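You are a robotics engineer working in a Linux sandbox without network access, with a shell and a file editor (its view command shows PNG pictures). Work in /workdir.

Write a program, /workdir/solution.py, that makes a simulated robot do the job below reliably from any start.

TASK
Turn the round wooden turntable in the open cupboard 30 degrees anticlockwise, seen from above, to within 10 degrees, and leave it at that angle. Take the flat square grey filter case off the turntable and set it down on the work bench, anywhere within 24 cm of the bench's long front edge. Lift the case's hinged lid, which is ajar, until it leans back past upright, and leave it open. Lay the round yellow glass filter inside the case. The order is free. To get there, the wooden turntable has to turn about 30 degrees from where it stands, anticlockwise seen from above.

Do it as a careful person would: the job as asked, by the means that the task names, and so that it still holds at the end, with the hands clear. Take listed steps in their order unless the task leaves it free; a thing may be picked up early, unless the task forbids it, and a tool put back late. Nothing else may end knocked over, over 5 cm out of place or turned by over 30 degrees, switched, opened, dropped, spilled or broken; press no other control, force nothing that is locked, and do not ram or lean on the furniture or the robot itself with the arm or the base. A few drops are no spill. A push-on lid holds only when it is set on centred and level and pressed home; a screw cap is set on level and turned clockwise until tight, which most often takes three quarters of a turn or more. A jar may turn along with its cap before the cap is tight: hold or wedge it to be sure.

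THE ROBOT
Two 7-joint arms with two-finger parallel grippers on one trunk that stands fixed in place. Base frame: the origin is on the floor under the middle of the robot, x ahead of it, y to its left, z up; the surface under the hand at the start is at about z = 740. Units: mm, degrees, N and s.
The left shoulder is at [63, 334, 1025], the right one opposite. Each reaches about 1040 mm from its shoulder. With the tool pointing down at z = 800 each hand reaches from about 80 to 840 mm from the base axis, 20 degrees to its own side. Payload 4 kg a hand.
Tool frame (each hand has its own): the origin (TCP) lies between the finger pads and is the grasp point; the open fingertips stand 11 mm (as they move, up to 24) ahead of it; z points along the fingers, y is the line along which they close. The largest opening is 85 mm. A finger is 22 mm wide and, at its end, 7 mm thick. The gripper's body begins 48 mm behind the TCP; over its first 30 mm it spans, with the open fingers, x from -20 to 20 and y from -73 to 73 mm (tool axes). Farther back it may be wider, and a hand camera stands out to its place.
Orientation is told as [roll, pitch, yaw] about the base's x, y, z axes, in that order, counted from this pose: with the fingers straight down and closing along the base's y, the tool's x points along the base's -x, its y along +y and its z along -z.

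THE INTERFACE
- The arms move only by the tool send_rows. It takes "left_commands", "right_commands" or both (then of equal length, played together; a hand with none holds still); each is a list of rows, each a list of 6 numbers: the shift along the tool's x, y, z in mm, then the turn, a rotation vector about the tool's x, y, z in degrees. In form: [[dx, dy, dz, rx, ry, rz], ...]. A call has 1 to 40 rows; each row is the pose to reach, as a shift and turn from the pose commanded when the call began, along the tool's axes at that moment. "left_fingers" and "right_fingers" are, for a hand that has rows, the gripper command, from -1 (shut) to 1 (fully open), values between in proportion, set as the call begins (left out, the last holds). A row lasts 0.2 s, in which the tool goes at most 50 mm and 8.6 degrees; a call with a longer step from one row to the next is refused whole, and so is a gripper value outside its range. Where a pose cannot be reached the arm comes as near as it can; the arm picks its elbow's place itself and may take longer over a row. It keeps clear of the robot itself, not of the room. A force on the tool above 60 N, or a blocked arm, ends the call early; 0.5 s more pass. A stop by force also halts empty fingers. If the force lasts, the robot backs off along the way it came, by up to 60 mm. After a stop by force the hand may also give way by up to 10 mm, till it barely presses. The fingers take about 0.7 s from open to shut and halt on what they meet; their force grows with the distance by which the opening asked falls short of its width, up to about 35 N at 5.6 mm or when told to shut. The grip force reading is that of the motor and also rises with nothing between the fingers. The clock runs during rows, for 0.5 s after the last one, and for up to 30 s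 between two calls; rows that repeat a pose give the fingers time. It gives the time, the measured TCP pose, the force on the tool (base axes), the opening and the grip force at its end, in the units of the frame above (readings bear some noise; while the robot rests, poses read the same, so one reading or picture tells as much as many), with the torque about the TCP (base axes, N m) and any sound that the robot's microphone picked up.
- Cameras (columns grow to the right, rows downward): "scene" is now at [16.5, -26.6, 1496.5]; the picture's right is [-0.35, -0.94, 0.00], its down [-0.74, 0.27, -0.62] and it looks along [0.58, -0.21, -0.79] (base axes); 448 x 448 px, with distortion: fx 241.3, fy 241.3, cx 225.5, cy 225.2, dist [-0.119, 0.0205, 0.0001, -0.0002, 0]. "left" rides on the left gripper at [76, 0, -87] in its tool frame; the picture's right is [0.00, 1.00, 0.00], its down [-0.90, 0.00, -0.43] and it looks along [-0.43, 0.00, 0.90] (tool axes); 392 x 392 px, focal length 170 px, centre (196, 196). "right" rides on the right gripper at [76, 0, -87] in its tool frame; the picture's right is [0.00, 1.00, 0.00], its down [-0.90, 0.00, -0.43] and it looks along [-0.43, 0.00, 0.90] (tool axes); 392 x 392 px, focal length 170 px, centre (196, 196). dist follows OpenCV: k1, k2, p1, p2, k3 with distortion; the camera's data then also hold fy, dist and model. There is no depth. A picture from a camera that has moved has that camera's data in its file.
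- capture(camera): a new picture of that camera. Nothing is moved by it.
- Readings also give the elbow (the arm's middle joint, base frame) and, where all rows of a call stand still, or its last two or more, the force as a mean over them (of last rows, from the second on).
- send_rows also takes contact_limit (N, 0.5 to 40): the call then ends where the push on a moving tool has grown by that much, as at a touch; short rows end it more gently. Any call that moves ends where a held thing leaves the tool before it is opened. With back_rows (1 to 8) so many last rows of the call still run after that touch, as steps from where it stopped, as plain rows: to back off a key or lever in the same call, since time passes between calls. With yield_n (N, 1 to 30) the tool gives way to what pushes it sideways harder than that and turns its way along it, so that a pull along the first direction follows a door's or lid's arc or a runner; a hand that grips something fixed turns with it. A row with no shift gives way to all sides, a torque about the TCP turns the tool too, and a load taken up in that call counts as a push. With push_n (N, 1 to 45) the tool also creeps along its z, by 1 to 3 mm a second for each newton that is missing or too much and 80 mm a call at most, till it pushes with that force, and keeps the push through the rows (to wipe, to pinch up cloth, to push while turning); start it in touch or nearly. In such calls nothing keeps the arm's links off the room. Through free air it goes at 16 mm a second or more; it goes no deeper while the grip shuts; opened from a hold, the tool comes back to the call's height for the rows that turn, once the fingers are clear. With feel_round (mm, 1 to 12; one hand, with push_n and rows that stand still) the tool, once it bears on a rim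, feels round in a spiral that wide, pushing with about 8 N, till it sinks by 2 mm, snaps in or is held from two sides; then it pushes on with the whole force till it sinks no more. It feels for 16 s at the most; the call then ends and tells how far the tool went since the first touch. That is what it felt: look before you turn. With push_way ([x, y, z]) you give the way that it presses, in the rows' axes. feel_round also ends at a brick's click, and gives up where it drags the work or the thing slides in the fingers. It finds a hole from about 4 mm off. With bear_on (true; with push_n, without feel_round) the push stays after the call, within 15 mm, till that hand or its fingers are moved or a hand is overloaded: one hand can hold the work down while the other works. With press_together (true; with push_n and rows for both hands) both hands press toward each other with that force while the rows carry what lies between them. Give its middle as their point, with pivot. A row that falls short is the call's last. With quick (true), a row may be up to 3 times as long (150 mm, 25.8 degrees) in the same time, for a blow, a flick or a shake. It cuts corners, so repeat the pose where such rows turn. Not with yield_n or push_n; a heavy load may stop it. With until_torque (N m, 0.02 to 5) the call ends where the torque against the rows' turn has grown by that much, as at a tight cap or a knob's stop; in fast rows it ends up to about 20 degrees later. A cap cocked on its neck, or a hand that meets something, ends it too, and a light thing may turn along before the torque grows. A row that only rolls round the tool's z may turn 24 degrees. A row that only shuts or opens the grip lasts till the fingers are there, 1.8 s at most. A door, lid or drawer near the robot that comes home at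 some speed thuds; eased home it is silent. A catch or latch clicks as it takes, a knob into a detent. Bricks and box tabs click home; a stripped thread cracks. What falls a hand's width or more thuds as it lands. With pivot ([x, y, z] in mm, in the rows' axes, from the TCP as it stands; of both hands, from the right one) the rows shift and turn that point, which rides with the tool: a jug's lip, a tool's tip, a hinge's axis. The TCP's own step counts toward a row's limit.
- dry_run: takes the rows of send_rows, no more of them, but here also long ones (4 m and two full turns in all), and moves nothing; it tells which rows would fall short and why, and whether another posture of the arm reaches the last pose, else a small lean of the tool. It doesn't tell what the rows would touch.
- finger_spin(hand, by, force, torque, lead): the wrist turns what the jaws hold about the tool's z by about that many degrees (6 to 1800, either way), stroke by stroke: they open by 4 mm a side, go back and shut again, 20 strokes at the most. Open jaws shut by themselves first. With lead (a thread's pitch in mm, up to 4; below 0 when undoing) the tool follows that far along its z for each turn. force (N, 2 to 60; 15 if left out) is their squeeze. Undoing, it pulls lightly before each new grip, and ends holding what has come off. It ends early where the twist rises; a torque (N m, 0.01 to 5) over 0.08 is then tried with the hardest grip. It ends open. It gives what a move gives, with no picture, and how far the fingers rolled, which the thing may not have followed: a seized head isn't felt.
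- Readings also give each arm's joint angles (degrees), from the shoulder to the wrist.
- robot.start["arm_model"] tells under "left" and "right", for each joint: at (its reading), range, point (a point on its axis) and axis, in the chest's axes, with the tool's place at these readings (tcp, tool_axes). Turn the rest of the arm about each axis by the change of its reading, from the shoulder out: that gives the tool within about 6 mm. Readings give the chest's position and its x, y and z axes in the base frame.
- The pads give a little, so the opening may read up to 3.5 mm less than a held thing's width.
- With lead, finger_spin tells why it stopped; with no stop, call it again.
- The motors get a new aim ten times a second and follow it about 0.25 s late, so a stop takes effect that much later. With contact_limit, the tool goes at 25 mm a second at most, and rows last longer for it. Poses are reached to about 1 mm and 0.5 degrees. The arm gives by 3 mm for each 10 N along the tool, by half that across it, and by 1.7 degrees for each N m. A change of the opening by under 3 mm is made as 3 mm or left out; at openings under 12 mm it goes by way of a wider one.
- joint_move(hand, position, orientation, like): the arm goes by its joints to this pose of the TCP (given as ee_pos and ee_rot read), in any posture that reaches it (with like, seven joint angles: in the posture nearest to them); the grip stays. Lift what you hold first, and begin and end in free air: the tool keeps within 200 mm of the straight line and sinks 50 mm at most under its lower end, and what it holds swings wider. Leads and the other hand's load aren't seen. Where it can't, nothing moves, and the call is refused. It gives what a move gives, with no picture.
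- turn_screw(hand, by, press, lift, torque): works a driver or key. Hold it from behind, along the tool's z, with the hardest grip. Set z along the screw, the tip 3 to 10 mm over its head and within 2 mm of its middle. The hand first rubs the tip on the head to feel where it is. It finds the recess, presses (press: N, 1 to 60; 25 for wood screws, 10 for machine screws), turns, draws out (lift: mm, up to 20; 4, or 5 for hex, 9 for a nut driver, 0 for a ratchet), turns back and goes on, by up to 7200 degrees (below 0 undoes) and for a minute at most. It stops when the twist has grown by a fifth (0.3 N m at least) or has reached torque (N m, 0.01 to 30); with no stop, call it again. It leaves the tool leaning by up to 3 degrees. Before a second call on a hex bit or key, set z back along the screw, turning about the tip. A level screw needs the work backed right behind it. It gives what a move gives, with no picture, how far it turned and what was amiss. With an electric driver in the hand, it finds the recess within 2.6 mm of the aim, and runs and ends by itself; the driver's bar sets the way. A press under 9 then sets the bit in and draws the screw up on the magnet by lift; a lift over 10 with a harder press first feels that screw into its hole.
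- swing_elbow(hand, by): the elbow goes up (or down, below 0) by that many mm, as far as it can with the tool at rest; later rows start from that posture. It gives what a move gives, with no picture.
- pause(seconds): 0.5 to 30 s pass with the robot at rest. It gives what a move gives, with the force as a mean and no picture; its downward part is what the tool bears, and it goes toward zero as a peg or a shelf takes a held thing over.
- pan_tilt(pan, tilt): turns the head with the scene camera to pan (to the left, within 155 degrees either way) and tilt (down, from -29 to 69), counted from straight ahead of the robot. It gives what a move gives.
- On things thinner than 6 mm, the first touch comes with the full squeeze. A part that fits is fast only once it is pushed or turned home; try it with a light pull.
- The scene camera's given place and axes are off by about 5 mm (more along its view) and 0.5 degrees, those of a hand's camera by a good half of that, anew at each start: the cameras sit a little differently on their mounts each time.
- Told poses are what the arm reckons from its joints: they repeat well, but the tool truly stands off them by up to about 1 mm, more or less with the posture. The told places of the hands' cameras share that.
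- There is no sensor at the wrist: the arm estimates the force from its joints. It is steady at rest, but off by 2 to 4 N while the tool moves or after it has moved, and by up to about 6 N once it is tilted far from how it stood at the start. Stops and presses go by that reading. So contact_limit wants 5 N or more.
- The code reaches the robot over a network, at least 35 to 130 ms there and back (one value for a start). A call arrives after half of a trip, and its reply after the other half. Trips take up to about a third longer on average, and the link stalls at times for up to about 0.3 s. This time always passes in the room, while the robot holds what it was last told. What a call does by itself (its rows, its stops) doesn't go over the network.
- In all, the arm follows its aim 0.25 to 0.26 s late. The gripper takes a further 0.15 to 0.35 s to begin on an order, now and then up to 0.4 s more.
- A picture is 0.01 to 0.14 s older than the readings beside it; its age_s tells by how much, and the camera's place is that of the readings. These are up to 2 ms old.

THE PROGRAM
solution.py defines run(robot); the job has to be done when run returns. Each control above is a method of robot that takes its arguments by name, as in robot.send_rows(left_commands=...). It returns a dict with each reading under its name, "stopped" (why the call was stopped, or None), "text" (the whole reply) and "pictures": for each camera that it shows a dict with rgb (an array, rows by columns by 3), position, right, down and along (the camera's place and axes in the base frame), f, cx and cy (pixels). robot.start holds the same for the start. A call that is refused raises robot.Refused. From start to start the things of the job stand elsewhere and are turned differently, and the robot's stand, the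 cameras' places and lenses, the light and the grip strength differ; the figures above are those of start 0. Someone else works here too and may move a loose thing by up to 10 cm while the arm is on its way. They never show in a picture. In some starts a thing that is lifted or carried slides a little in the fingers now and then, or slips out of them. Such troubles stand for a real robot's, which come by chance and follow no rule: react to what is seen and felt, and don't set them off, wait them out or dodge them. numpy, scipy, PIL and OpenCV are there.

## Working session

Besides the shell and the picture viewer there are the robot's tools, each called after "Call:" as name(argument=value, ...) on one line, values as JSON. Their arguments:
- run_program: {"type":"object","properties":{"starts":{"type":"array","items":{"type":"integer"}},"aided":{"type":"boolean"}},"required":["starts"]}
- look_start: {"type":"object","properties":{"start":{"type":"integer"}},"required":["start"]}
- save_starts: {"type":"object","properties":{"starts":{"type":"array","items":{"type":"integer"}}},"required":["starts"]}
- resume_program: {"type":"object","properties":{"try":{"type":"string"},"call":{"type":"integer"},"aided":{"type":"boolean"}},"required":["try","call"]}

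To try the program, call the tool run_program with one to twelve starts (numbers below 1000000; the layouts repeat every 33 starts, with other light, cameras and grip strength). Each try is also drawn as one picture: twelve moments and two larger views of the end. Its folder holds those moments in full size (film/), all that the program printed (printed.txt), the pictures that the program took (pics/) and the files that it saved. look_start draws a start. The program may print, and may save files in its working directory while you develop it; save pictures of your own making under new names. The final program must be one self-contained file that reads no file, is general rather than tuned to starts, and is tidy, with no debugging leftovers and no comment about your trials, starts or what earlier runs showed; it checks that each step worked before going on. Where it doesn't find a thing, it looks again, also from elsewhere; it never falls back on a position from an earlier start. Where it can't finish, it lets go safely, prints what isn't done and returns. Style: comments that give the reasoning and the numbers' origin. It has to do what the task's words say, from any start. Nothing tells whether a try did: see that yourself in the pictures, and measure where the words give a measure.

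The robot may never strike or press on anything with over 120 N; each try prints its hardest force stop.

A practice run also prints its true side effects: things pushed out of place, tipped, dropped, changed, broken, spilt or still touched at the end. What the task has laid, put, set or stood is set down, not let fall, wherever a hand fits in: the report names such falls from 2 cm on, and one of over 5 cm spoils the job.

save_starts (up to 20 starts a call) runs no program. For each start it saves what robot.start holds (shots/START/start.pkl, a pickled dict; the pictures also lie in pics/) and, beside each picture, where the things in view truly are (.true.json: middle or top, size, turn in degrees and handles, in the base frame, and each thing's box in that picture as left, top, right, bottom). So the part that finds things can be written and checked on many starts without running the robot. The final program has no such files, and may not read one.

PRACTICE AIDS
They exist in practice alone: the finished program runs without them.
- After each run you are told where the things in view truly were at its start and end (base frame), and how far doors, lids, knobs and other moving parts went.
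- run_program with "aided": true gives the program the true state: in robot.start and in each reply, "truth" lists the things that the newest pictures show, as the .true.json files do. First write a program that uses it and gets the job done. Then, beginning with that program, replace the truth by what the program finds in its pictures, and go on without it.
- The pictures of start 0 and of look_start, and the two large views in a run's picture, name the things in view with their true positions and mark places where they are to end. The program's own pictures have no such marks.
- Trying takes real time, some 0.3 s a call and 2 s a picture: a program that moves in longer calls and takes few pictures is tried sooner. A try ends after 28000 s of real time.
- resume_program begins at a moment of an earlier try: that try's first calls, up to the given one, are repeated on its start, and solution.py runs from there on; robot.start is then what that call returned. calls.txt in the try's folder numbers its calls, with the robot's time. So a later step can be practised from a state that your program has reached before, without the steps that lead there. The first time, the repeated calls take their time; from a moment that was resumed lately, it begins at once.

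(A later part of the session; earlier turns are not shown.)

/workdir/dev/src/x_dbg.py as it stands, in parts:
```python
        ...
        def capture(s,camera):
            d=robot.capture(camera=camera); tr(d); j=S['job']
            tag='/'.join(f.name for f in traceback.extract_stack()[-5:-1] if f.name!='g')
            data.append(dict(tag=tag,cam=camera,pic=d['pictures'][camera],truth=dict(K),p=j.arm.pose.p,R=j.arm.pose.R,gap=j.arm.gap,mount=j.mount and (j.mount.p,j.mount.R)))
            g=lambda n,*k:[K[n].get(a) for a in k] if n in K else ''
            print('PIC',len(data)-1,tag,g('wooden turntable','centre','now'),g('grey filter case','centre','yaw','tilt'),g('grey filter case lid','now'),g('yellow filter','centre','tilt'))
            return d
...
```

View /workdir/v/a.png

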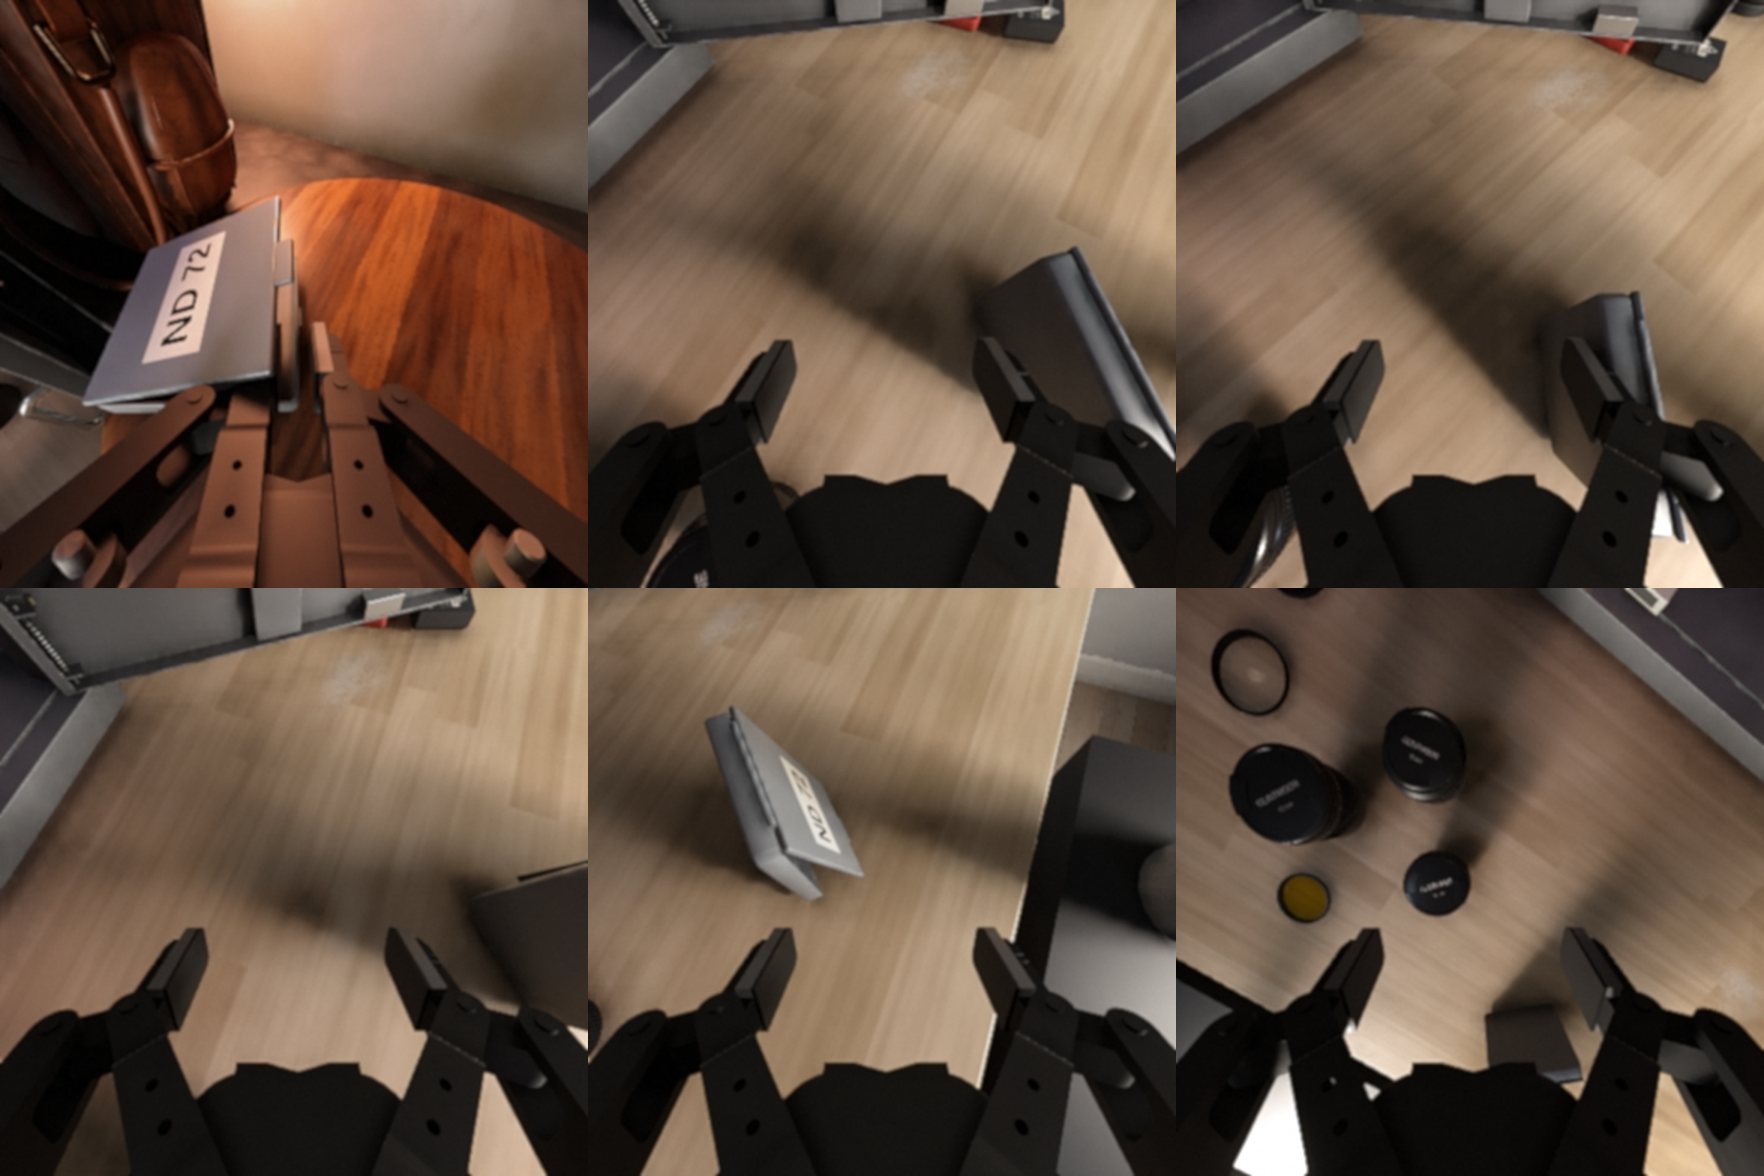

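```bash
cd /workdir && cat dev/landings.py; echo ----; cat dev/common.py; echo ----; cat dev/ed.py; echo ----; cat dev/src/x_drop.py; echo ---; cat dev/F.sh; echo; grep -l "held thing left" runs/*/printed.txt; nproc
```

```text
# layout, x, y, yaw, lid  (own injected drops of run 025)
LAND=[(0,545,-213,-124,22),(1,591,-266,-125,21),(2,616,-179,-94,28),(3,688,-219,20,13),(5,563,-355,89,17),(7,619,-290,-68,20),(8,555,-227,-116,17),(9,649,-151,-79,53),(14,540,-167,-50,26),(16,610,-285,16,17)]
UPS=[(4,753,-133,96),(6,574,-154,67),(23,666,-121,-92)]
LAND+=[(20,691,-259,96,16.5),(23,656,-22,-2,2.8),(31,732,-107,-40,78)]
UPS+=[(11,680,-127,138),(12,683,-362,-140)]
----
import time,pickle,glob,sys,os
for _f in sorted(glob.glob('/workdir/dev/src/[0-9]*.py')): exec(compile(open(_f).read(),_f,'exec'))
from PIL import Image,ImageDraw
np.set_printoptions(precision=2,suppress=True,linewidth=200)
def records(pat='0*',tags=None):
    for f in sorted(glob.glob(f'/workdir/runs/{pat}/data.pkl')):
        for r in pickle.load(open(f,'rb')):
            r['run']=f.split('/')[-2]
            if tags is None or r['tag'] in tags: yield r
def true_case(r):
    K=r['truth']; return Case(upright(np.array(K['grey filter case_top']['top'])-3*UP,K['grey filter case']['yaw']-90),K['grey filter case lid']['now'])
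def true_C(r): return np.array(r['truth']['wooden turntable']['centre'])+10*UP
def crop(view,pts,size=600,pad=15,marks=None,text='',gain=1.0):
    px=view.project(pts); lo=px.min(0)-pad; hi=px.max(0)+pad; c=(lo+hi)/2; h=(hi-lo).max()/2; s=size/(2*h)
    M=np.array([[s,0,size/2-s*c[0]],[0,s,size/2-s*c[1]]])
    im=Image.fromarray(np.clip(gain*cv2.warpAffine(view.rgb,M,(size,size),flags=cv2.INTER_CUBIC),0,255).astype(np.uint8)); d=ImageDraw.Draw(im)
    if marks is not None:
        for u,v in view.project(marks)*s+M[:,2]: d.ellipse([u-1,v-1,u+1,v+1],fill=(0,255,0))
    d.text((3,3),text,fill=(0,255,255)); return im
def sheet(ims,cols,out='/workdir/v/a.png'):
    w,h=max(i.width for i in ims),max(i.height for i in ims); W=Image.new('RGB',(w*cols,h*-(-len(ims)//cols)))
    for k,i in enumerate(ims): W.paste(i,(w*(k%cols),h*(k//cols)))
    W.save(out)
_M={}
def view_of(r):
    if r['cam']!='right': return View(r['pic'])
    if r['run'] not in _M:
        d='/workdir/runs/'+r['run']+'/mount.pkl'
        if not os.path.exists(d):
            c=next(records(r['run'],['calib'])); m=camera_mount(View(c['pic']),Pose(c['p'],c['R']))[0]; pickle.dump((m.p,m.R),open(d,'wb'))
        _M[r['run']]=Pose(*pickle.load(open(d,'rb')))
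    return View(r['pic'],Pose(r['p'],r['R'])@_M[r['run']])
_old_view_of=view_of
def view_of(r):
    if r['cam']=='right' and 'mount' in r: return View(r['pic'],r['mount'] and Pose(r['p'],r['R'])@Pose(*r['mount']))
    return _old_view_of(r)
class Fake:
    def __init__(s,n): s.start=pickle.load(open(f'/workdir/shots/{n}/start.pkl','rb'))
def offline_job(n):
    import json
    j=Job(Fake(n)); T={t['name']+('_top' if 'top' in t else ''):t for t in json.load(open(f'/workdir/shots/{n}/pics/000_scene.true.json'))['things']}
    r=dict(truth=T); top=true_C(r); j.note_table(top); j.edge=top[0]-720; j.case=true_case(r)
    F=np.array(T['yellow filter']['centre']); F[2]=740; j.note_filter(F)
    views=[View(j.robot.start['pictures'][s]) for s in ('left','right')]
    j.room['clutter']=[clutter_solid(views,np.array([j.edge+15,-500,744]),np.array([top[0]-160,450,890]),F)]
    return j
def explain(j,plan,touching=(),load=NO_LOAD):
    kin=j.arm.kinematics; q=plan.posture[None]
    for pose in [plan.way[0]]+subdivided(plan.way,40,15):
        q,miss,ag=kin.toward(q,pose,5); balls=np.r_[HAND_BALLS]
        d={n:j.room.distance(pose.place(balls[:,:3]),[n])-balls[:,3] for n in j.room}; n=min(d,key=lambda n:d[n].min())
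        print(pose.p.round(),q[0].round(),'ag',ag.round(3),'clear',j.arm.clearance(q,plan.gap,touching,load).round(),n,d[n].argmin(),d[n].min().round())
def pic_file(path):
    import json
    d=json.load(open(path+'.json')); d=d.get('camera',d); d['rgb']=np.array(Image.open(path+'.png').convert('RGB')); return d
----
def sub(f,*pairs):
    s=open('/workdir/dev/src/'+f).read()
    for a,b in pairs:
        assert s.count(a)==1,(f,a,s.count(a))
        s=s.replace(a,b)
    open('/workdir/dev/src/'+f,'w').write(s)
def cut(f,a,b,new):
    s=open('/workdir/dev/src/'+f).read(); i=s.index(a); j=s.index(b,i+1) if b else len(s)
    open('/workdir/dev/src/'+f,'w').write(s[:i]+new+s[j:])
----

_run2 = run
def run(robot):
    seed=int(np.asarray(robot.start['pictures']['scene']['rgb']).sum()); k=int(np.random.default_rng(seed).integers(ROWS[0],ROWS[1])); S={}
    feel=Arm.feel
    def feel2(self,way,step=25.0,**o):
        if step==20 and self.holds(WALL) and not S:
            S['x']=1; P=subdivided([self.pose,*way],step,6.0)
            r=feel(self,P[:k],step=21)
            if r: return r
            print('INJECT row',k,self.pose.p)
            feel(self,P[k:k+3],step=21,gap=8); feel(self,[self.pose],gap=0)
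            return 'injected loss'
        return feel(self,way,step,**o)
    Arm.feel=feel2
    if QUICK:
        fc=Job.find_case
        def fc2(j):
            if S: 
                j.arm.travel(j.arm.plan([[pointing([j.edge+300,-450,1100],0,60)]],85)); next(j.head_views()); raise SystemError
            fc(j)
        Job.find_case=fc2
        import traceback; traceback.print_exc=lambda **k:None
    _run2(robot)
---
#!/bin/bash
grep -v '^  \[\] JM\|plan ' /workdir/runs/$1/log.txt | sed 's/(right hand).* t\([0-9]\)/ t\1/; s/ q\[[^]]*\]//; s/\.0\([],]\)/\1/g; s/  */ /g; s/ None / /; s/view_from\///; s/\/hand_view//' | cut -c1-160

runs/017_start48/printed.txt
runs/020_start89/printed.txt
runs/023_start1/printed.txt
runs/023_start23/printed.txt
runs/024_start100/printed.txt
runs/024_start106/printed.txt
runs/024_start113/printed.txt
runs/024_start115/printed.txt
runs/024_start122/printed.txt
runs/026_start8/printed.txt
runs/030_start23/printed.txt
runs/033_start139/printed.txt
runs/033_start164/printed.txt
runs/035_start14/printed.txt
runs/035_start16/printed.txt
runs/036_start14/printed.txt
runs/038_start176/printed.txt
runs/038_start179/printed.txt
runs/038_start181/printed.txt
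runs/038_start197/printed.txt
2
```

```bash
cd /workdir && for s in 176 179 197; do echo == $s; awk '{printf "%s:%s:%s ", $1,$2,substr($4,1,1)} END{print ""}' runs/038_start$s/calls.txt | cut -c1-1500; ls runs/038_start$s/pics | grep png | tr '\n' ' '; echo; done; cat runs/038_start181/pics/066_right.json
```

```text
== 176
1:6.8:s 2:10.3:s 3:10.4:c 4:12.0:p 5:12.0:c 6:15.7:j 7:18.9:j 8:22.1:j 9:22.1:c 10:28.9:s 11:31.1:j 12:33.2:j 13:37.0:s 14:38.4:s 15:40.9:s 16:42.1:s 17:43.8:s 18:45.2:s 19:46.9:j 20:48.7:j 21:51.0:j 22:53.4:j 23:53.4:c 24:61.7:s 25:64.4:j 26:66.1:s 27:66.2:c 28:68.7:s 29:68.8:c 30:71.7:s 31:71.8:c 32:73.5:s 33:74.7:s 34:76.2:s 35:77.3:s 36:78.9:s 37:80.5:s 38:82.6:j 39:84.7:j 40:84.7:c 41:107.4:c 42:132.9:j 43:135.3:j 44:135.4:c 45:164.6:j 46:164.7:c 47:194.6:j 48:197.3:j 49:200.4:j 50:201.9:j 51:201.9:c 52:230.4:j 53:230.5:c 54:256.6:j 55:258.7:j 56:258.8:c 57:291.7:j 58:291.7:c 59:318.8:j 60:321.3:j 61:321.3:c 62:329.3:s 63:332.4:j 64:333.7:s 65:333.8:c 66:336.3:s 67:336.4:c 68:339.3:s 69:339.4:c 70:340.9:s 71:342.1:s 72:350.7:s 73:351.4:s 74:353.7:s 75:354.9:s 76:356.4:s 77:358.3:s 78:360.5:j 79:360.6:c 80:366.8:j 81:368.5:j 82:370.6:j 83:372.6:j 84:372.7:c 85:375.4:j 86:377.9:j 87:379.4:j 88:379.5:c 89:386.8:s 90:389.7:j 91:392.6:j 92:392.7:c 93:396.8:s 94:396.8:c 95:398.0:s 96:399.7:s 97:401.1:s 98:403.9:j 99:406.7:j 100:406.8:c 101:413.3:j 102:413.4:c 103:421.3:s 104:423.1:j 105:423.2:c 106:424.6:s 107:427.1:s 108:428.5:s 109:429.9:s 110:432.5:s 111:433.8:s 112:435.4:s 113:437.0:s 114:439.2:j 115:439.2:c 116:446.4:s 117:449.3:j 118:452.2:j 119:452.3:c 120:456.2:s 121:456.2:c 122:457.9:s 123:464.4:s 124:465.6:s 125:467.1:s 126:469.2:s 127:471.3:j 128:474.3:j 129:477.3:j 130:480.4:j 131:481.4:j 132:481.5:c 133:487.0:c 134:492.6:c 135:493.7:p 136:493.7:c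 137:497.3:j 138:4
000_left.png 000_right.png 000_scene.png 004_right.png 007_scene.png 012_right.png 030_right.png 035_right.png 038_right.png 040_right.png 051_right.png 052_right.png 057_right.png 060_right.png 066_right.png 069_right.png 073_right.png 076_right.png 080_right.png 084_right.png 087_right.png 089_right.png 100_right.png 105_right.png 110_right.png 114_right.png 117_right.png 123_right.png 125_right.png 129_right.png 139_right.png 144_right.png 146_right.png 158_right.png 159_right.png 160_right.png 162_scene.png 164_right.png 166_right.png 168_right.png 170_right.png 174_right.png 182_right.png 183_right.png 
== 179
1:6.8:s 2:10.4:s 3:10.5:c 4:11.9:p 5:12.0:c 6:15.3:j 7:18.0:j 8:20.7:j 9:23.3:j 10:23.4:c 11:29.9:s 12:32.9:j 13:36.7:s 14:38.1:s 15:40.8:s 16:42.2:s 17:43.8:s 18:45.3:s 19:47.1:j 20:48.4:j 21:50.9:j 22:53.4:j 23:53.5:c 24:63.6:s 25:66.3:j 26:68.8:j 27:71.5:j 28:73.1:s 29:73.2:c 30:75.9:s 31:76.0:c 32:79.0:s 33:79.1:c 34:81.0:s 35:82.2:s 36:90.8:s 37:92.3:s 38:93.6:s 39:95.3:s 40:97.5:s 41:99.9:j 42:101.3:j 43:102.6:j 44:102.7:c 45:110.3:s 46:113.2:j 47:113.3:c 48:115.0:s 49:117.4:s 50:118.8:s 51:120.2:s 52:123.8:s 53:125.1:s 54:126.7:s 55:128.2:s 56:130.3:j 57:132.3:j 58:134.8:j 59:136.0:j 60:136.1:c 61:144.1:s 62:146.5:j 63:147.3:s 64:147.4:c 65:150.0:s 66:150.1:c 67:152.8:s 68:153.0:c 69:154.5:s 70:155.7:s 71:157.3:s 72:159.7:s 73:160.9:s 74:162.5:s 75:164.4:s 76:165.9:j 77:166.0:c 78:172.4:j 79:173.4:j 80:176.0:j 81:178.3:j 82:178.4:c 83:182.0:j 84:184.9:j 85:185.0:c 86:193.2:s 87:194.9:j 88:197.4:j 89:200.0:j 90:201.3:j 91:201.4:c 92:205.4:s 93:205.6:c 94:207.4:s 95:213.8:s 96:215.0:s 97:216.6:s 98:218.5:s 99:220.1:j 100:221.7:j 101:224.1:j 102:226.5:j 103:228.6:j 104:228.7:c 105:234.3:c 106:240.2:c 107:241.3:p 108:241.4:c 109:244.4:j 110:244.5:c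 111:245.8:j 112:245.9:c 113:249.5:s 114:249.6:c 115:251.5:s 116:251.6:c 117:253.5:s 118:255.0:s 119:258.6:s 120:258.7:c 121:263.6:s 122:265.9:s 123:267.3:s 124:268.9:s 125:270.4:s 126:272.8:j 127:275.1:j 128:275.2:c 129:280.4:c 130:283.3:j 131:286.1:j 
000_left.png 000_right.png 000_scene.png 004_right.png 007_scene.png 014_right.png 031_right.png 040_right.png 043_right.png 045_right.png 059_right.png 064_right.png 080_right.png 085_right.png 087_right.png 090_right.png 100_right.png 106_right.png 110_right.png 117_right.png 120_right.png 133_right.png 134_right.png 135_right.png 138_scene.png 140_right.png 142_right.png 144_right.png 146_right.png 151_right.png 160_right.png 161_right.png 
== 197
1:6.8:s 2:10.5:s 3:10.8:c 4:12.4:p 5:12.5:c 6:16.3:j 7:19.7:j 8:22.9:j 9:22.9:c 10:29.5:s 11:32.6:j 12:36.4:s 13:37.8:s 14:40.4:s 15:42.0:s 16:43.6:s 17:45.2:s 18:46.8:j 19:49.0:j 20:51.0:j 21:53.1:j 22:53.2:c 23:78.2:s 24:81.1:j 25:83.0:s 26:83.1:c 27:85.8:s 28:85.8:c 29:88.7:s 30:88.8:c 31:90.3:s 32:91.5:s 33:94.8:s 34:95.9:s 35:97.5:s 36:99.5:s 37:102.2:j 38:104.6:j 39:107.7:j 40:108.8:j 41:108.9:c 42:115.8:j 43:118.4:j 44:118.5:c 45:125.7:s 46:127.7:j 47:127.8:c 48:129.2:s 49:131.6:s 50:133.0:s 51:134.4:s 52:142.2:s 53:143.5:s 54:145.1:s 55:146.8:s 56:149.8:j 57:152.8:j 58:152.8:c 59:161.4:s 60:163.1:j 61:164.8:j 62:166.5:j 63:167.4:s 64:167.5:c 65:170.0:s 66:170.1:c 67:173.1:s 68:173.2:c 69:175.0:s 70:176.1:s 71:177.7:s 72:180.1:s 73:181.6:s 74:183.1:s 75:185.2:s 76:186.9:j 77:188.1:j 78:190.4:j 79:190.5:c 80:198.4:j 81:199.7:j 82:202.7:j 83:205.8:j 84:205.8:c 85:209.7:j 86:211.8:j 87:214.0:j 88:216.5:j 89:216.6:c 90:224.5:s 91:227.0:j 92:229.3:j 93:231.1:j 94:231.2:c 95:235.3:s 96:235.4:c 97:237.2:s 98:243.8:s 99:245.0:s 100:246.5:s 101:248.4:s 102:250.8:j 103:253.5:j 104:256.1:j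 105:258.8:j 106:261.4:j 107:261.5:c 108:266.9:c 109:272.6:c 110:273.7:p 111:273.8:c 112:277.8:j 113:280.6:j 114:283.3:j 115:286.1:j 116:288.9:j 117:290.9:j 118:291.0:c 119:293.4:j 120:293.4:c 121:296.9:s 122:297.0:c 123:298.9:s 124:299.0:c 125:300.9:s 126:302.4:s 127:305.7:s 128:305.8:c 129:311.1:s 130:313.5:s 131:314.7:s 132:316.2:s 133:317.5:s 134:319.9:j 135:322.2:j 136:322.3:c 137:327.5:c 1
000_left.png 000_right.png 000_scene.png 004_right.png 007_scene.png 012_right.png 029_right.png 034_right.png 037_right.png 039_right.png 053_right.png 057_right.png 061_right.png 075_right.png 082_right.png 085_right.png 087_right.png 100_right.png 106_right.png 112_right.png 118_right.png 120_right.png 133_right.png 134_right.png 135_right.png 138_scene.png 146_right.png 148_right.png 150_right.png 152_right.png 157_right.png 166_right.png 167_right.png 
{"position": [283.7, -204.0, 944.9], "right": [-0.938, -0.3467, -0.0006], "down": [-0.335, 0.907, -0.255], "along": [0.0889, -0.239, -0.9669], "f": 170.5, "cx": 196.0, "cy": 196.0, "age_s": 0.124}
```

```bash
cd /workdir && python - <<'E'
from PIL import Image,ImageDraw
ns=('051','052','057','060','066','069','073','076','080','084')
W=Image.new('RGB',(392*5,392*2))
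for i,n in enumerate(ns):
    m=Image.open(f'runs/038_start176/pics/{n}_right.png').convert('RGB'); ImageDraw.Draw(m).text((3,3),n,fill=(0,255,255)); W.paste(m,(392*(i%5),392*(i//5)))
W.save('v/a.png')
E
for r in 017_start48 020_start89 023_start1 023_start23 024_start100 024_start106 024_start113 024_start115 024_start122 026_start8 030_start23 033_start139 033_start164 035_start14 035_start16; do echo "$r: $(grep 'held thing left' runs/$r/printed.txt | cut -c1-55 | tr '\n' '|')"; done
```

```text
017_start48: setting the case on the bench: stopped (right hand): th|
020_start89: setting the case on the bench: stopped (right hand): th|
023_start1: setting the case on the bench: stopped in row 1 (right |
023_start23: opening the lid: stopped in row 29 (right hand): the he|laying the filter in the case: stopped in row 9 (right |
024_start100: setting the case on the bench: stopped in row 6 (right |
024_start106: setting the case on the bench: stopped in row 40 (right|
024_start113: setting the case on the bench: stopped in row 26 (right|
024_start115: laying the filter in the case: stopped in row 10 (right|
024_start122: setting the case on the bench: stopped in row 8 (right |
026_start8: setting the case on the bench: stopped in row 5 (right |
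030_start23: setting the case on the bench: stopped in row 8 (right |laying the filter in the case: stopped in row 16 (right|
033_start139: setting the case on the bench: stopped in row 40 (right|laying the filter in the case: stopped in row 14 (right|
033_start164: setting the case on the bench: stopped in row 35 (right|
035_start14: setting the case on the bench: stopped in row 7 (right |
035_start16: setting the case on the bench: stopped in row 16 (right|
```

View /workdir/v/a.png

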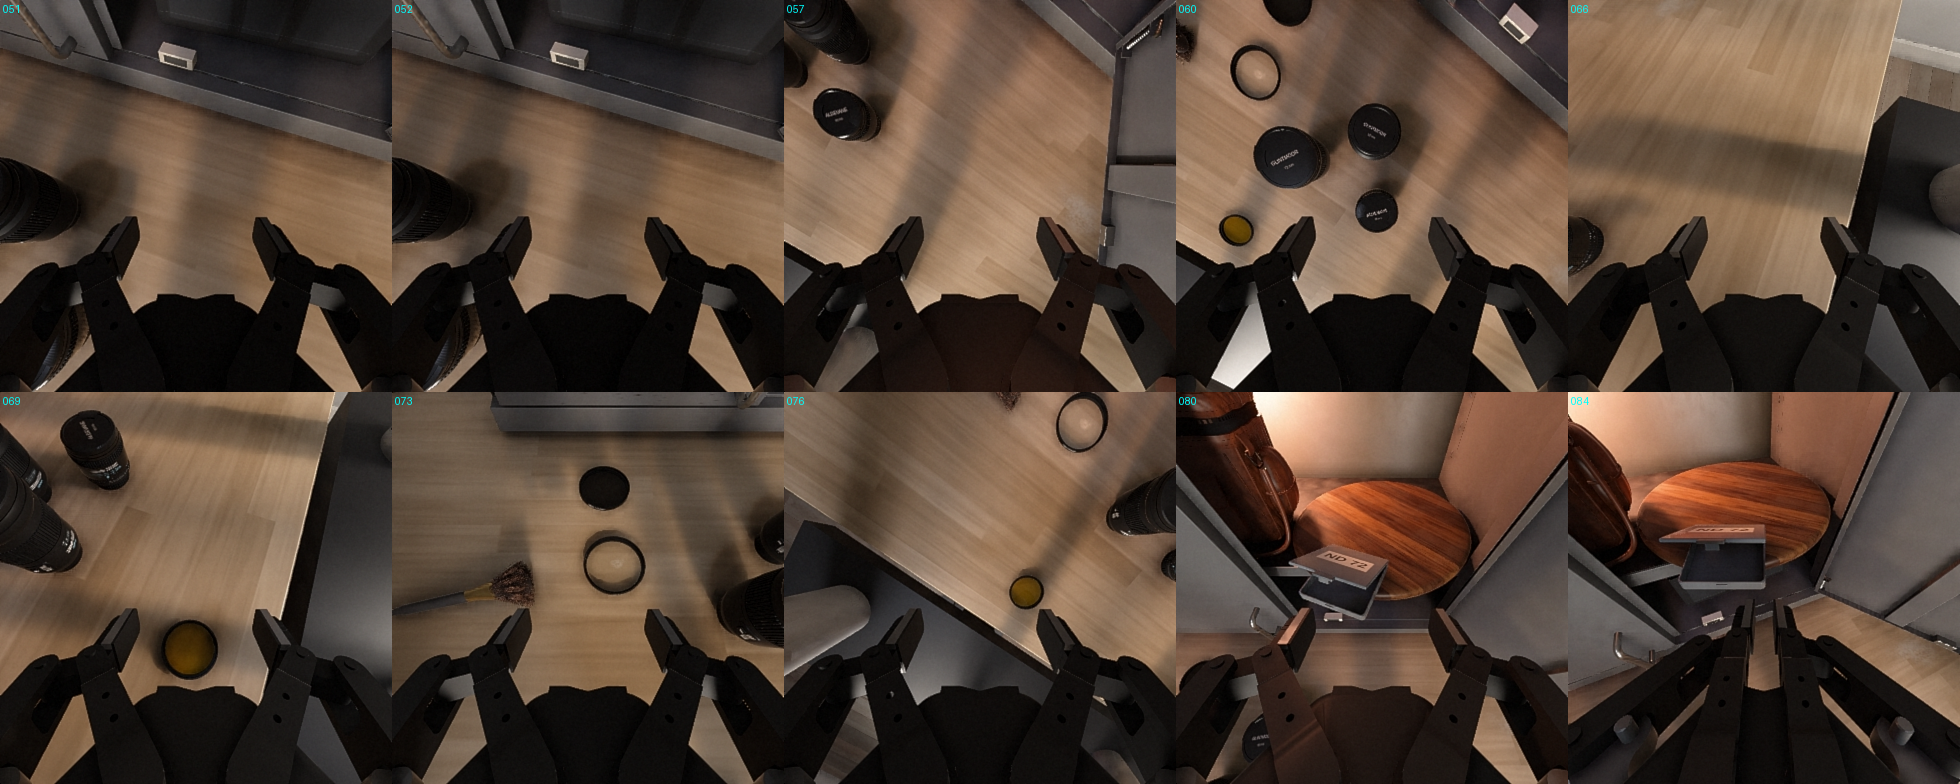

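```bash
cd /workdir && cp -r dev/src dev/src_038 && cat > solution.py <<'E'
def run(robot):
    s=robot.start
    print({k:s[k] for k in s if k.startswith('right') or k in('stopped','sound','clock')})
    robot.capture(camera='right'); robot.capture(camera='scene')
E
```

```text
(no output)
```

Call:
resume_program(try="038_start181", call=33)

```text
start 181: the program ran to its end; ended at 107 s after 2 calls; force stops 0; side effects: filter case is still touched; picture: runs/039_start181/film.png
truly, at the start (base frame, mm): wooden turntable middle [910.0, -190.0, 973.0], turned to -0.0 degrees (shut 0.0, open 360.0); grey filter case middle [832.0, -114.0, 990.0], turned 45.0 degrees; bench front strip top [315.0, 0.0, 740.0], turned -90.0 degrees; grey filter case lid middle [828.0, -110.0, 1020.0], turned to 24.6 degrees (shut 0.0, open 125.0); yellow filter middle [360.0, 55.0, 743.0], turned -128.0 degrees; grey filter case top [831.0, -113.0, 986.0], turned 45.0 degrees; wide-angle lens front cap middle [482.0, 68.0, 841.0], turned -70.0 degrees; wide-angle lens focus ring middle [482.0, 68.0, 804.0], turned to 0.0 degrees (shut 0.0, open 120.0); wide-angle lens middle [482.0, 68.0, 792.0], turned -70.0 degrees
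truly, at the end (base frame, mm): wooden turntable middle [910.0, -190.0, 973.0], turned to -14.2 degrees (shut 0.0, open 360.0); grey filter case middle [555.0, -237.0, 917.0], turned -72.0 degrees; bench front strip top [315.0, 0.0, 740.0], turned -90.0 degrees; grey filter case lid middle [560.0, -236.0, 947.0], turned to 24.5 degrees (shut 0.0, open 125.0); yellow filter middle [360.0, 55.0, 743.0], turned -128.0 degrees; grey filter case top [556.0, -237.0, 913.0], turned -72.0 degrees; ultra-wide lens front cap middle [480.0, -70.0, 799.0], turned -115.0 degrees; ultra-wide lens focus ring middle [480.0, -70.0, 787.0], turned to 0.0 degrees (shut 0.0, open 120.0); ultra-wide lens middle [480.0, -70.0, 771.0], turned -115.0 degrees; reportage lens front cap middle [572.0, 0.0, 829.0], turned -82.0 degrees; reportage lens focus ring middle [572.0, 0.0, 799.0], turned to 0.0 degrees (shut 0.0, open 120.0); reportage lens middle [572.0, 0.0, 786.0], turned -82.0 degrees; right cupboard door middle [646.0, -455.0, 990.0], turned to 128.0 degrees (shut 0.0, open 128.0); wide-angle lens front cap middle [482.0, 68.0, 841.0], turned -70.0 degrees; wide-angle lens focus ring middle [482.0, 68.0, 804.0], turned to 0.0 degrees (shut 0.0, open 120.0); wide-angle lens middle [482.0, 68.0, 792.0], turned -70.0 degrees
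truly, parts that move: wooden turntable turns from 0 (shut) to 360 (open) degrees: -0 at the start, -14.2 to -0 on the way, -14.2 at the end; grey filter case lid turns from 0 (shut) to 125 (open) degrees: 24.6 at the start, 24.5 to 24.6 on the way, 24.5 at the end; wide-angle lens focus ring turns from 0 (shut) to 120 (open) degrees: 0 at the start, 0 to 0 on the way, 0 at the end; right cupboard door turns from 0 (shut) to 128 (open) degrees: 128 at the start, 128 to 128 on the way, 128 at the end; left cupboard door turns from 0 (shut) to 125 (open) degrees: 0 at the start, 0 to 0 on the way, 0 at the end; macro lens aperture ring turns from 0 (shut) to 60 (open) degrees: 0 at the start, 0 to 0 on the way, 0 at the end; macro lens focus ring turns from 0 (shut) to 120 (open) degrees: 0 at the start, 0 to 0 on the way, 0 at the end; portrait lens focus ring turns from 0 (shut) to 120 (open) degrees: 0 at the start, 0 to 0 on the way, 0 at the end
{'stopped': None, 'clock': 106.9, 'right_ee_pos': [502.4, -217.9, 936.8], 'right_ee_rot': [-0.1, 60.7, 108.2], 'right_wrist_force': [1.3, -0.8, 2.1], 'right_torque': [0.34, 0.49, 0.05], 'right_finger_gap': 2.8, 'right_grasp_force': 39.4, 'right_joint angles': [37.8, 46.6, -13.2, 91.6, -123.2, -91.2, 32.4], 'right_elbow': [303.9, -148.0, 1315.0], "right joints allow a turn about the tool's z of": [250.0, -150.0]}
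```

Call:
resume_program(try="038_start181", call=34)

```text
start 181: the program ran to its end; ended at 109 s after 2 calls; force stops 0; side effects: none; picture: runs/040_start181/film.png
truly, at the start (base frame, mm): wooden turntable middle [910.0, -190.0, 973.0], turned to -0.0 degrees (shut 0.0, open 360.0); grey filter case middle [832.0, -114.0, 990.0], turned 45.0 degrees; bench front strip top [315.0, 0.0, 740.0], turned -90.0 degrees; grey filter case lid middle [828.0, -110.0, 1020.0], turned to 24.6 degrees (shut 0.0, open 125.0); yellow filter middle [360.0, 55.0, 743.0], turned -128.0 degrees; grey filter case top [831.0, -113.0, 986.0], turned 45.0 degrees; wide-angle lens front cap middle [482.0, 68.0, 841.0], turned -70.0 degrees; wide-angle lens focus ring middle [482.0, 68.0, 804.0], turned to 0.0 degrees (shut 0.0, open 120.0); wide-angle lens middle [482.0, 68.0, 792.0], turned -70.0 degrees
truly, at the end (base frame, mm): wooden turntable middle [910.0, -190.0, 973.0], turned to -14.2 degrees (shut 0.0, open 360.0); grey filter case middle [387.0, -249.0, 747.0], turned -59.0 degrees; bench front strip top [315.0, 0.0, 740.0], turned -90.0 degrees; grey filter case lid middle [389.0, -248.0, 770.0], turned to 15.6 degrees (shut 0.0, open 125.0); yellow filter middle [360.0, 55.0, 743.0], turned -128.0 degrees; grey filter case top [388.0, -249.0, 743.0], turned -59.0 degrees; ultra-wide lens front cap middle [480.0, -70.0, 799.0], turned -115.0 degrees; right cupboard door middle [646.0, -455.0, 990.0], turned to 128.0 degrees (shut 0.0, open 128.0); ultra-wide lens focus ring middle [480.0, -70.0, 787.0], turned to 0.0 degrees (shut 0.0, open 120.0); ultra-wide lens middle [480.0, -70.0, 771.0], turned -115.0 degrees; reportage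 lens front cap middle [572.0, 0.0, 829.0], turned -82.0 degrees; reportage lens focus ring middle [572.0, 0.0, 799.0], turned to 0.0 degrees (shut 0.0, open 120.0); reportage lens middle [572.0, 0.0, 786.0], turned -82.0 degrees; camera battery middle [506.0, -591.0, 750.0], turned -70.0 degrees; cupboard wing latch middle [540.0, -545.0, 1172.0], turned to 90.0 degrees (shut 0.0, open 90.0); wide-angle lens front cap middle [482.0, 68.0, 841.0], turned -70.0 degrees
truly, parts that move: wooden turntable turns from 0 (shut) to 360 (open) degrees: -0 at the start, -14.2 to -0 on the way, -14.2 at the end; grey filter case lid turns from 0 (shut) to 125 (open) degrees: 24.6 at the start, 15.6 to 24.6 on the way, 15.6 at the end; wide-angle lens focus ring turns from 0 (shut) to 120 (open) degrees: 0 at the start, 0 to 0 on the way, 0 at the end; ultra-wide lens focus ring turns from 0 (shut) to 120 (open) degrees: 0 at the start, 0 to 0 on the way, 0 at the end; reportage lens focus ring turns from 0 (shut) to 120 (open) degrees: 0 at the start, 0 to 0 on the way, 0 at the end; right cupboard door turns from 0 (shut) to 128 (open) degrees: 128 at the start, 128 to 128 on the way, 128 at the end; cupboard wing latch turns from 0 (shut) to 90 (open) degrees: 90 at the start, 90 to 90 on the way, 90 at the end
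{'stopped': 'stopped in row 6 (right hand): the held thing left the tool; the commanded pose is now the measured one', 'clock': 108.5, 'right_ee_pos': [445.1, -289.4, 936.6], 'right_ee_rot': [-0.4, 61.1, 94.6], 'right_wrist_force': [0.2, -1.0, 3.6], 'right_torque': [0.5, 0.15, 0.13], 'right_finger_gap': 0.0, 'right_grasp_force': 31.7, 'right_joint angles': [33.3, 43.3, -11.3, 99.6, -130.3, -90.8, 25.1], 'right_elbow': [303.9, -177.0, 1332.0], "right joints allow a turn about the tool's z of": [250.0, -160.0]}
```

Call:
resume_program(try="038_start181", call=37)

```text
start 181: the program ran to its end; ended at 118 s after 2 calls; force stops 0; side effects: none; picture: runs/041_start181/film.png
truly, at the start (base frame, mm): wooden turntable middle [910.0, -190.0, 973.0], turned to -0.0 degrees (shut 0.0, open 360.0); grey filter case middle [832.0, -114.0, 990.0], turned 45.0 degrees; bench front strip top [315.0, 0.0, 740.0], turned -90.0 degrees; grey filter case lid middle [828.0, -110.0, 1020.0], turned to 24.6 degrees (shut 0.0, open 125.0); yellow filter middle [360.0, 55.0, 743.0], turned -128.0 degrees; grey filter case top [831.0, -113.0, 986.0], turned 45.0 degrees; wide-angle lens front cap middle [482.0, 68.0, 841.0], turned -70.0 degrees; wide-angle lens focus ring middle [482.0, 68.0, 804.0], turned to 0.0 degrees (shut 0.0, open 120.0); wide-angle lens middle [482.0, 68.0, 792.0], turned -70.0 degrees
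truly, at the end (base frame, mm): wooden turntable middle [910.0, -190.0, 973.0], turned to -14.2 degrees (shut 0.0, open 360.0); grey filter case middle [342.0, -544.0, 747.0], turned -126.0 degrees; bench front strip top [315.0, 0.0, 740.0], turned -90.0 degrees; grey filter case lid middle [348.0, -548.0, 781.0], turned to 30.5 degrees (shut 0.0, open 125.0); yellow filter middle [360.0, 55.0, 743.0], turned -128.0 degrees; camera battery middle [506.0, -591.0, 750.0], turned -70.0 degrees; right cupboard door middle [646.0, -455.0, 990.0], turned to 128.0 degrees (shut 0.0, open 128.0); small lens hood middle [515.0, -735.0, 757.0], turned -80.0 degrees; ultra-wide lens front cap middle [480.0, -70.0, 799.0], turned -115.0 degrees; ultra-wide lens focus ring middle [480.0, -70.0, 787.0], turned to 0.0 degrees (shut 0.0, open 120.0); ultra-wide lens middle [480.0, -70.0, 771.0], turned -115.0 degrees; cupboard wing latch middle [540.0, -545.0, 1172.0], turned to 90.0 degrees (shut 0.0, open 90.0); pen middle [530.0, -808.0, 745.0], turned -6.0 degrees
truly, parts that move: wooden turntable turns from 0 (shut) to 360 (open) degrees: -0 at the start, -14.2 to -0 on the way, -14.2 at the end; grey filter case lid turns from 0 (shut) to 125 (open) degrees: 24.6 at the start, 24.5 to 30.5 on the way, 30.5 at the end; wide-angle lens focus ring turns from 0 (shut) to 120 (open) degrees: 0 at the start, 0 to 0 on the way, 0 at the end; ultra-wide lens focus ring turns from 0 (shut) to 120 (open) degrees: 0 at the start, 0 to 0 on the way, 0 at the end; reportage lens focus ring turns from 0 (shut) to 120 (open) degrees: 0 at the start, 0 to 0 on the way, 0 at the end; right cupboard door turns from 0 (shut) to 128 (open) degrees: 128 at the start, 128 to 128 on the way,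 128 at the end; second drawer slides from 0 (shut) to 380 (open) mm: 0 at the start, 0 to 0 on the way, 0 at the end; cupboard wing latch turns from 0 (shut) to 90 (open) degrees: 90 at the start, 90 to 90 on the way, 90 at the end
{'stopped': None, 'clock': 117.7, 'right_ee_pos': [348.5, -421.3, 828.5], 'right_ee_rot': [-0.2, 61.1, 60.1], 'right_wrist_force': [1.3, -1.8, 2.6], 'right_mean force': [1.42, -1.82, 2.6], 'right_torque': [0.26, 0.04, -0.19], 'right_finger_gap': 85.2, 'right_grasp_force': 0.2, 'right_joint angles': [16.4, 53.9, -3.5, 106.3, -141.6, -78.1, 11.2], 'right_elbow': [387.1, -238.9, 1273.0], "right joints allow a turn about the tool's z of": [220.0, -190.0]}
```

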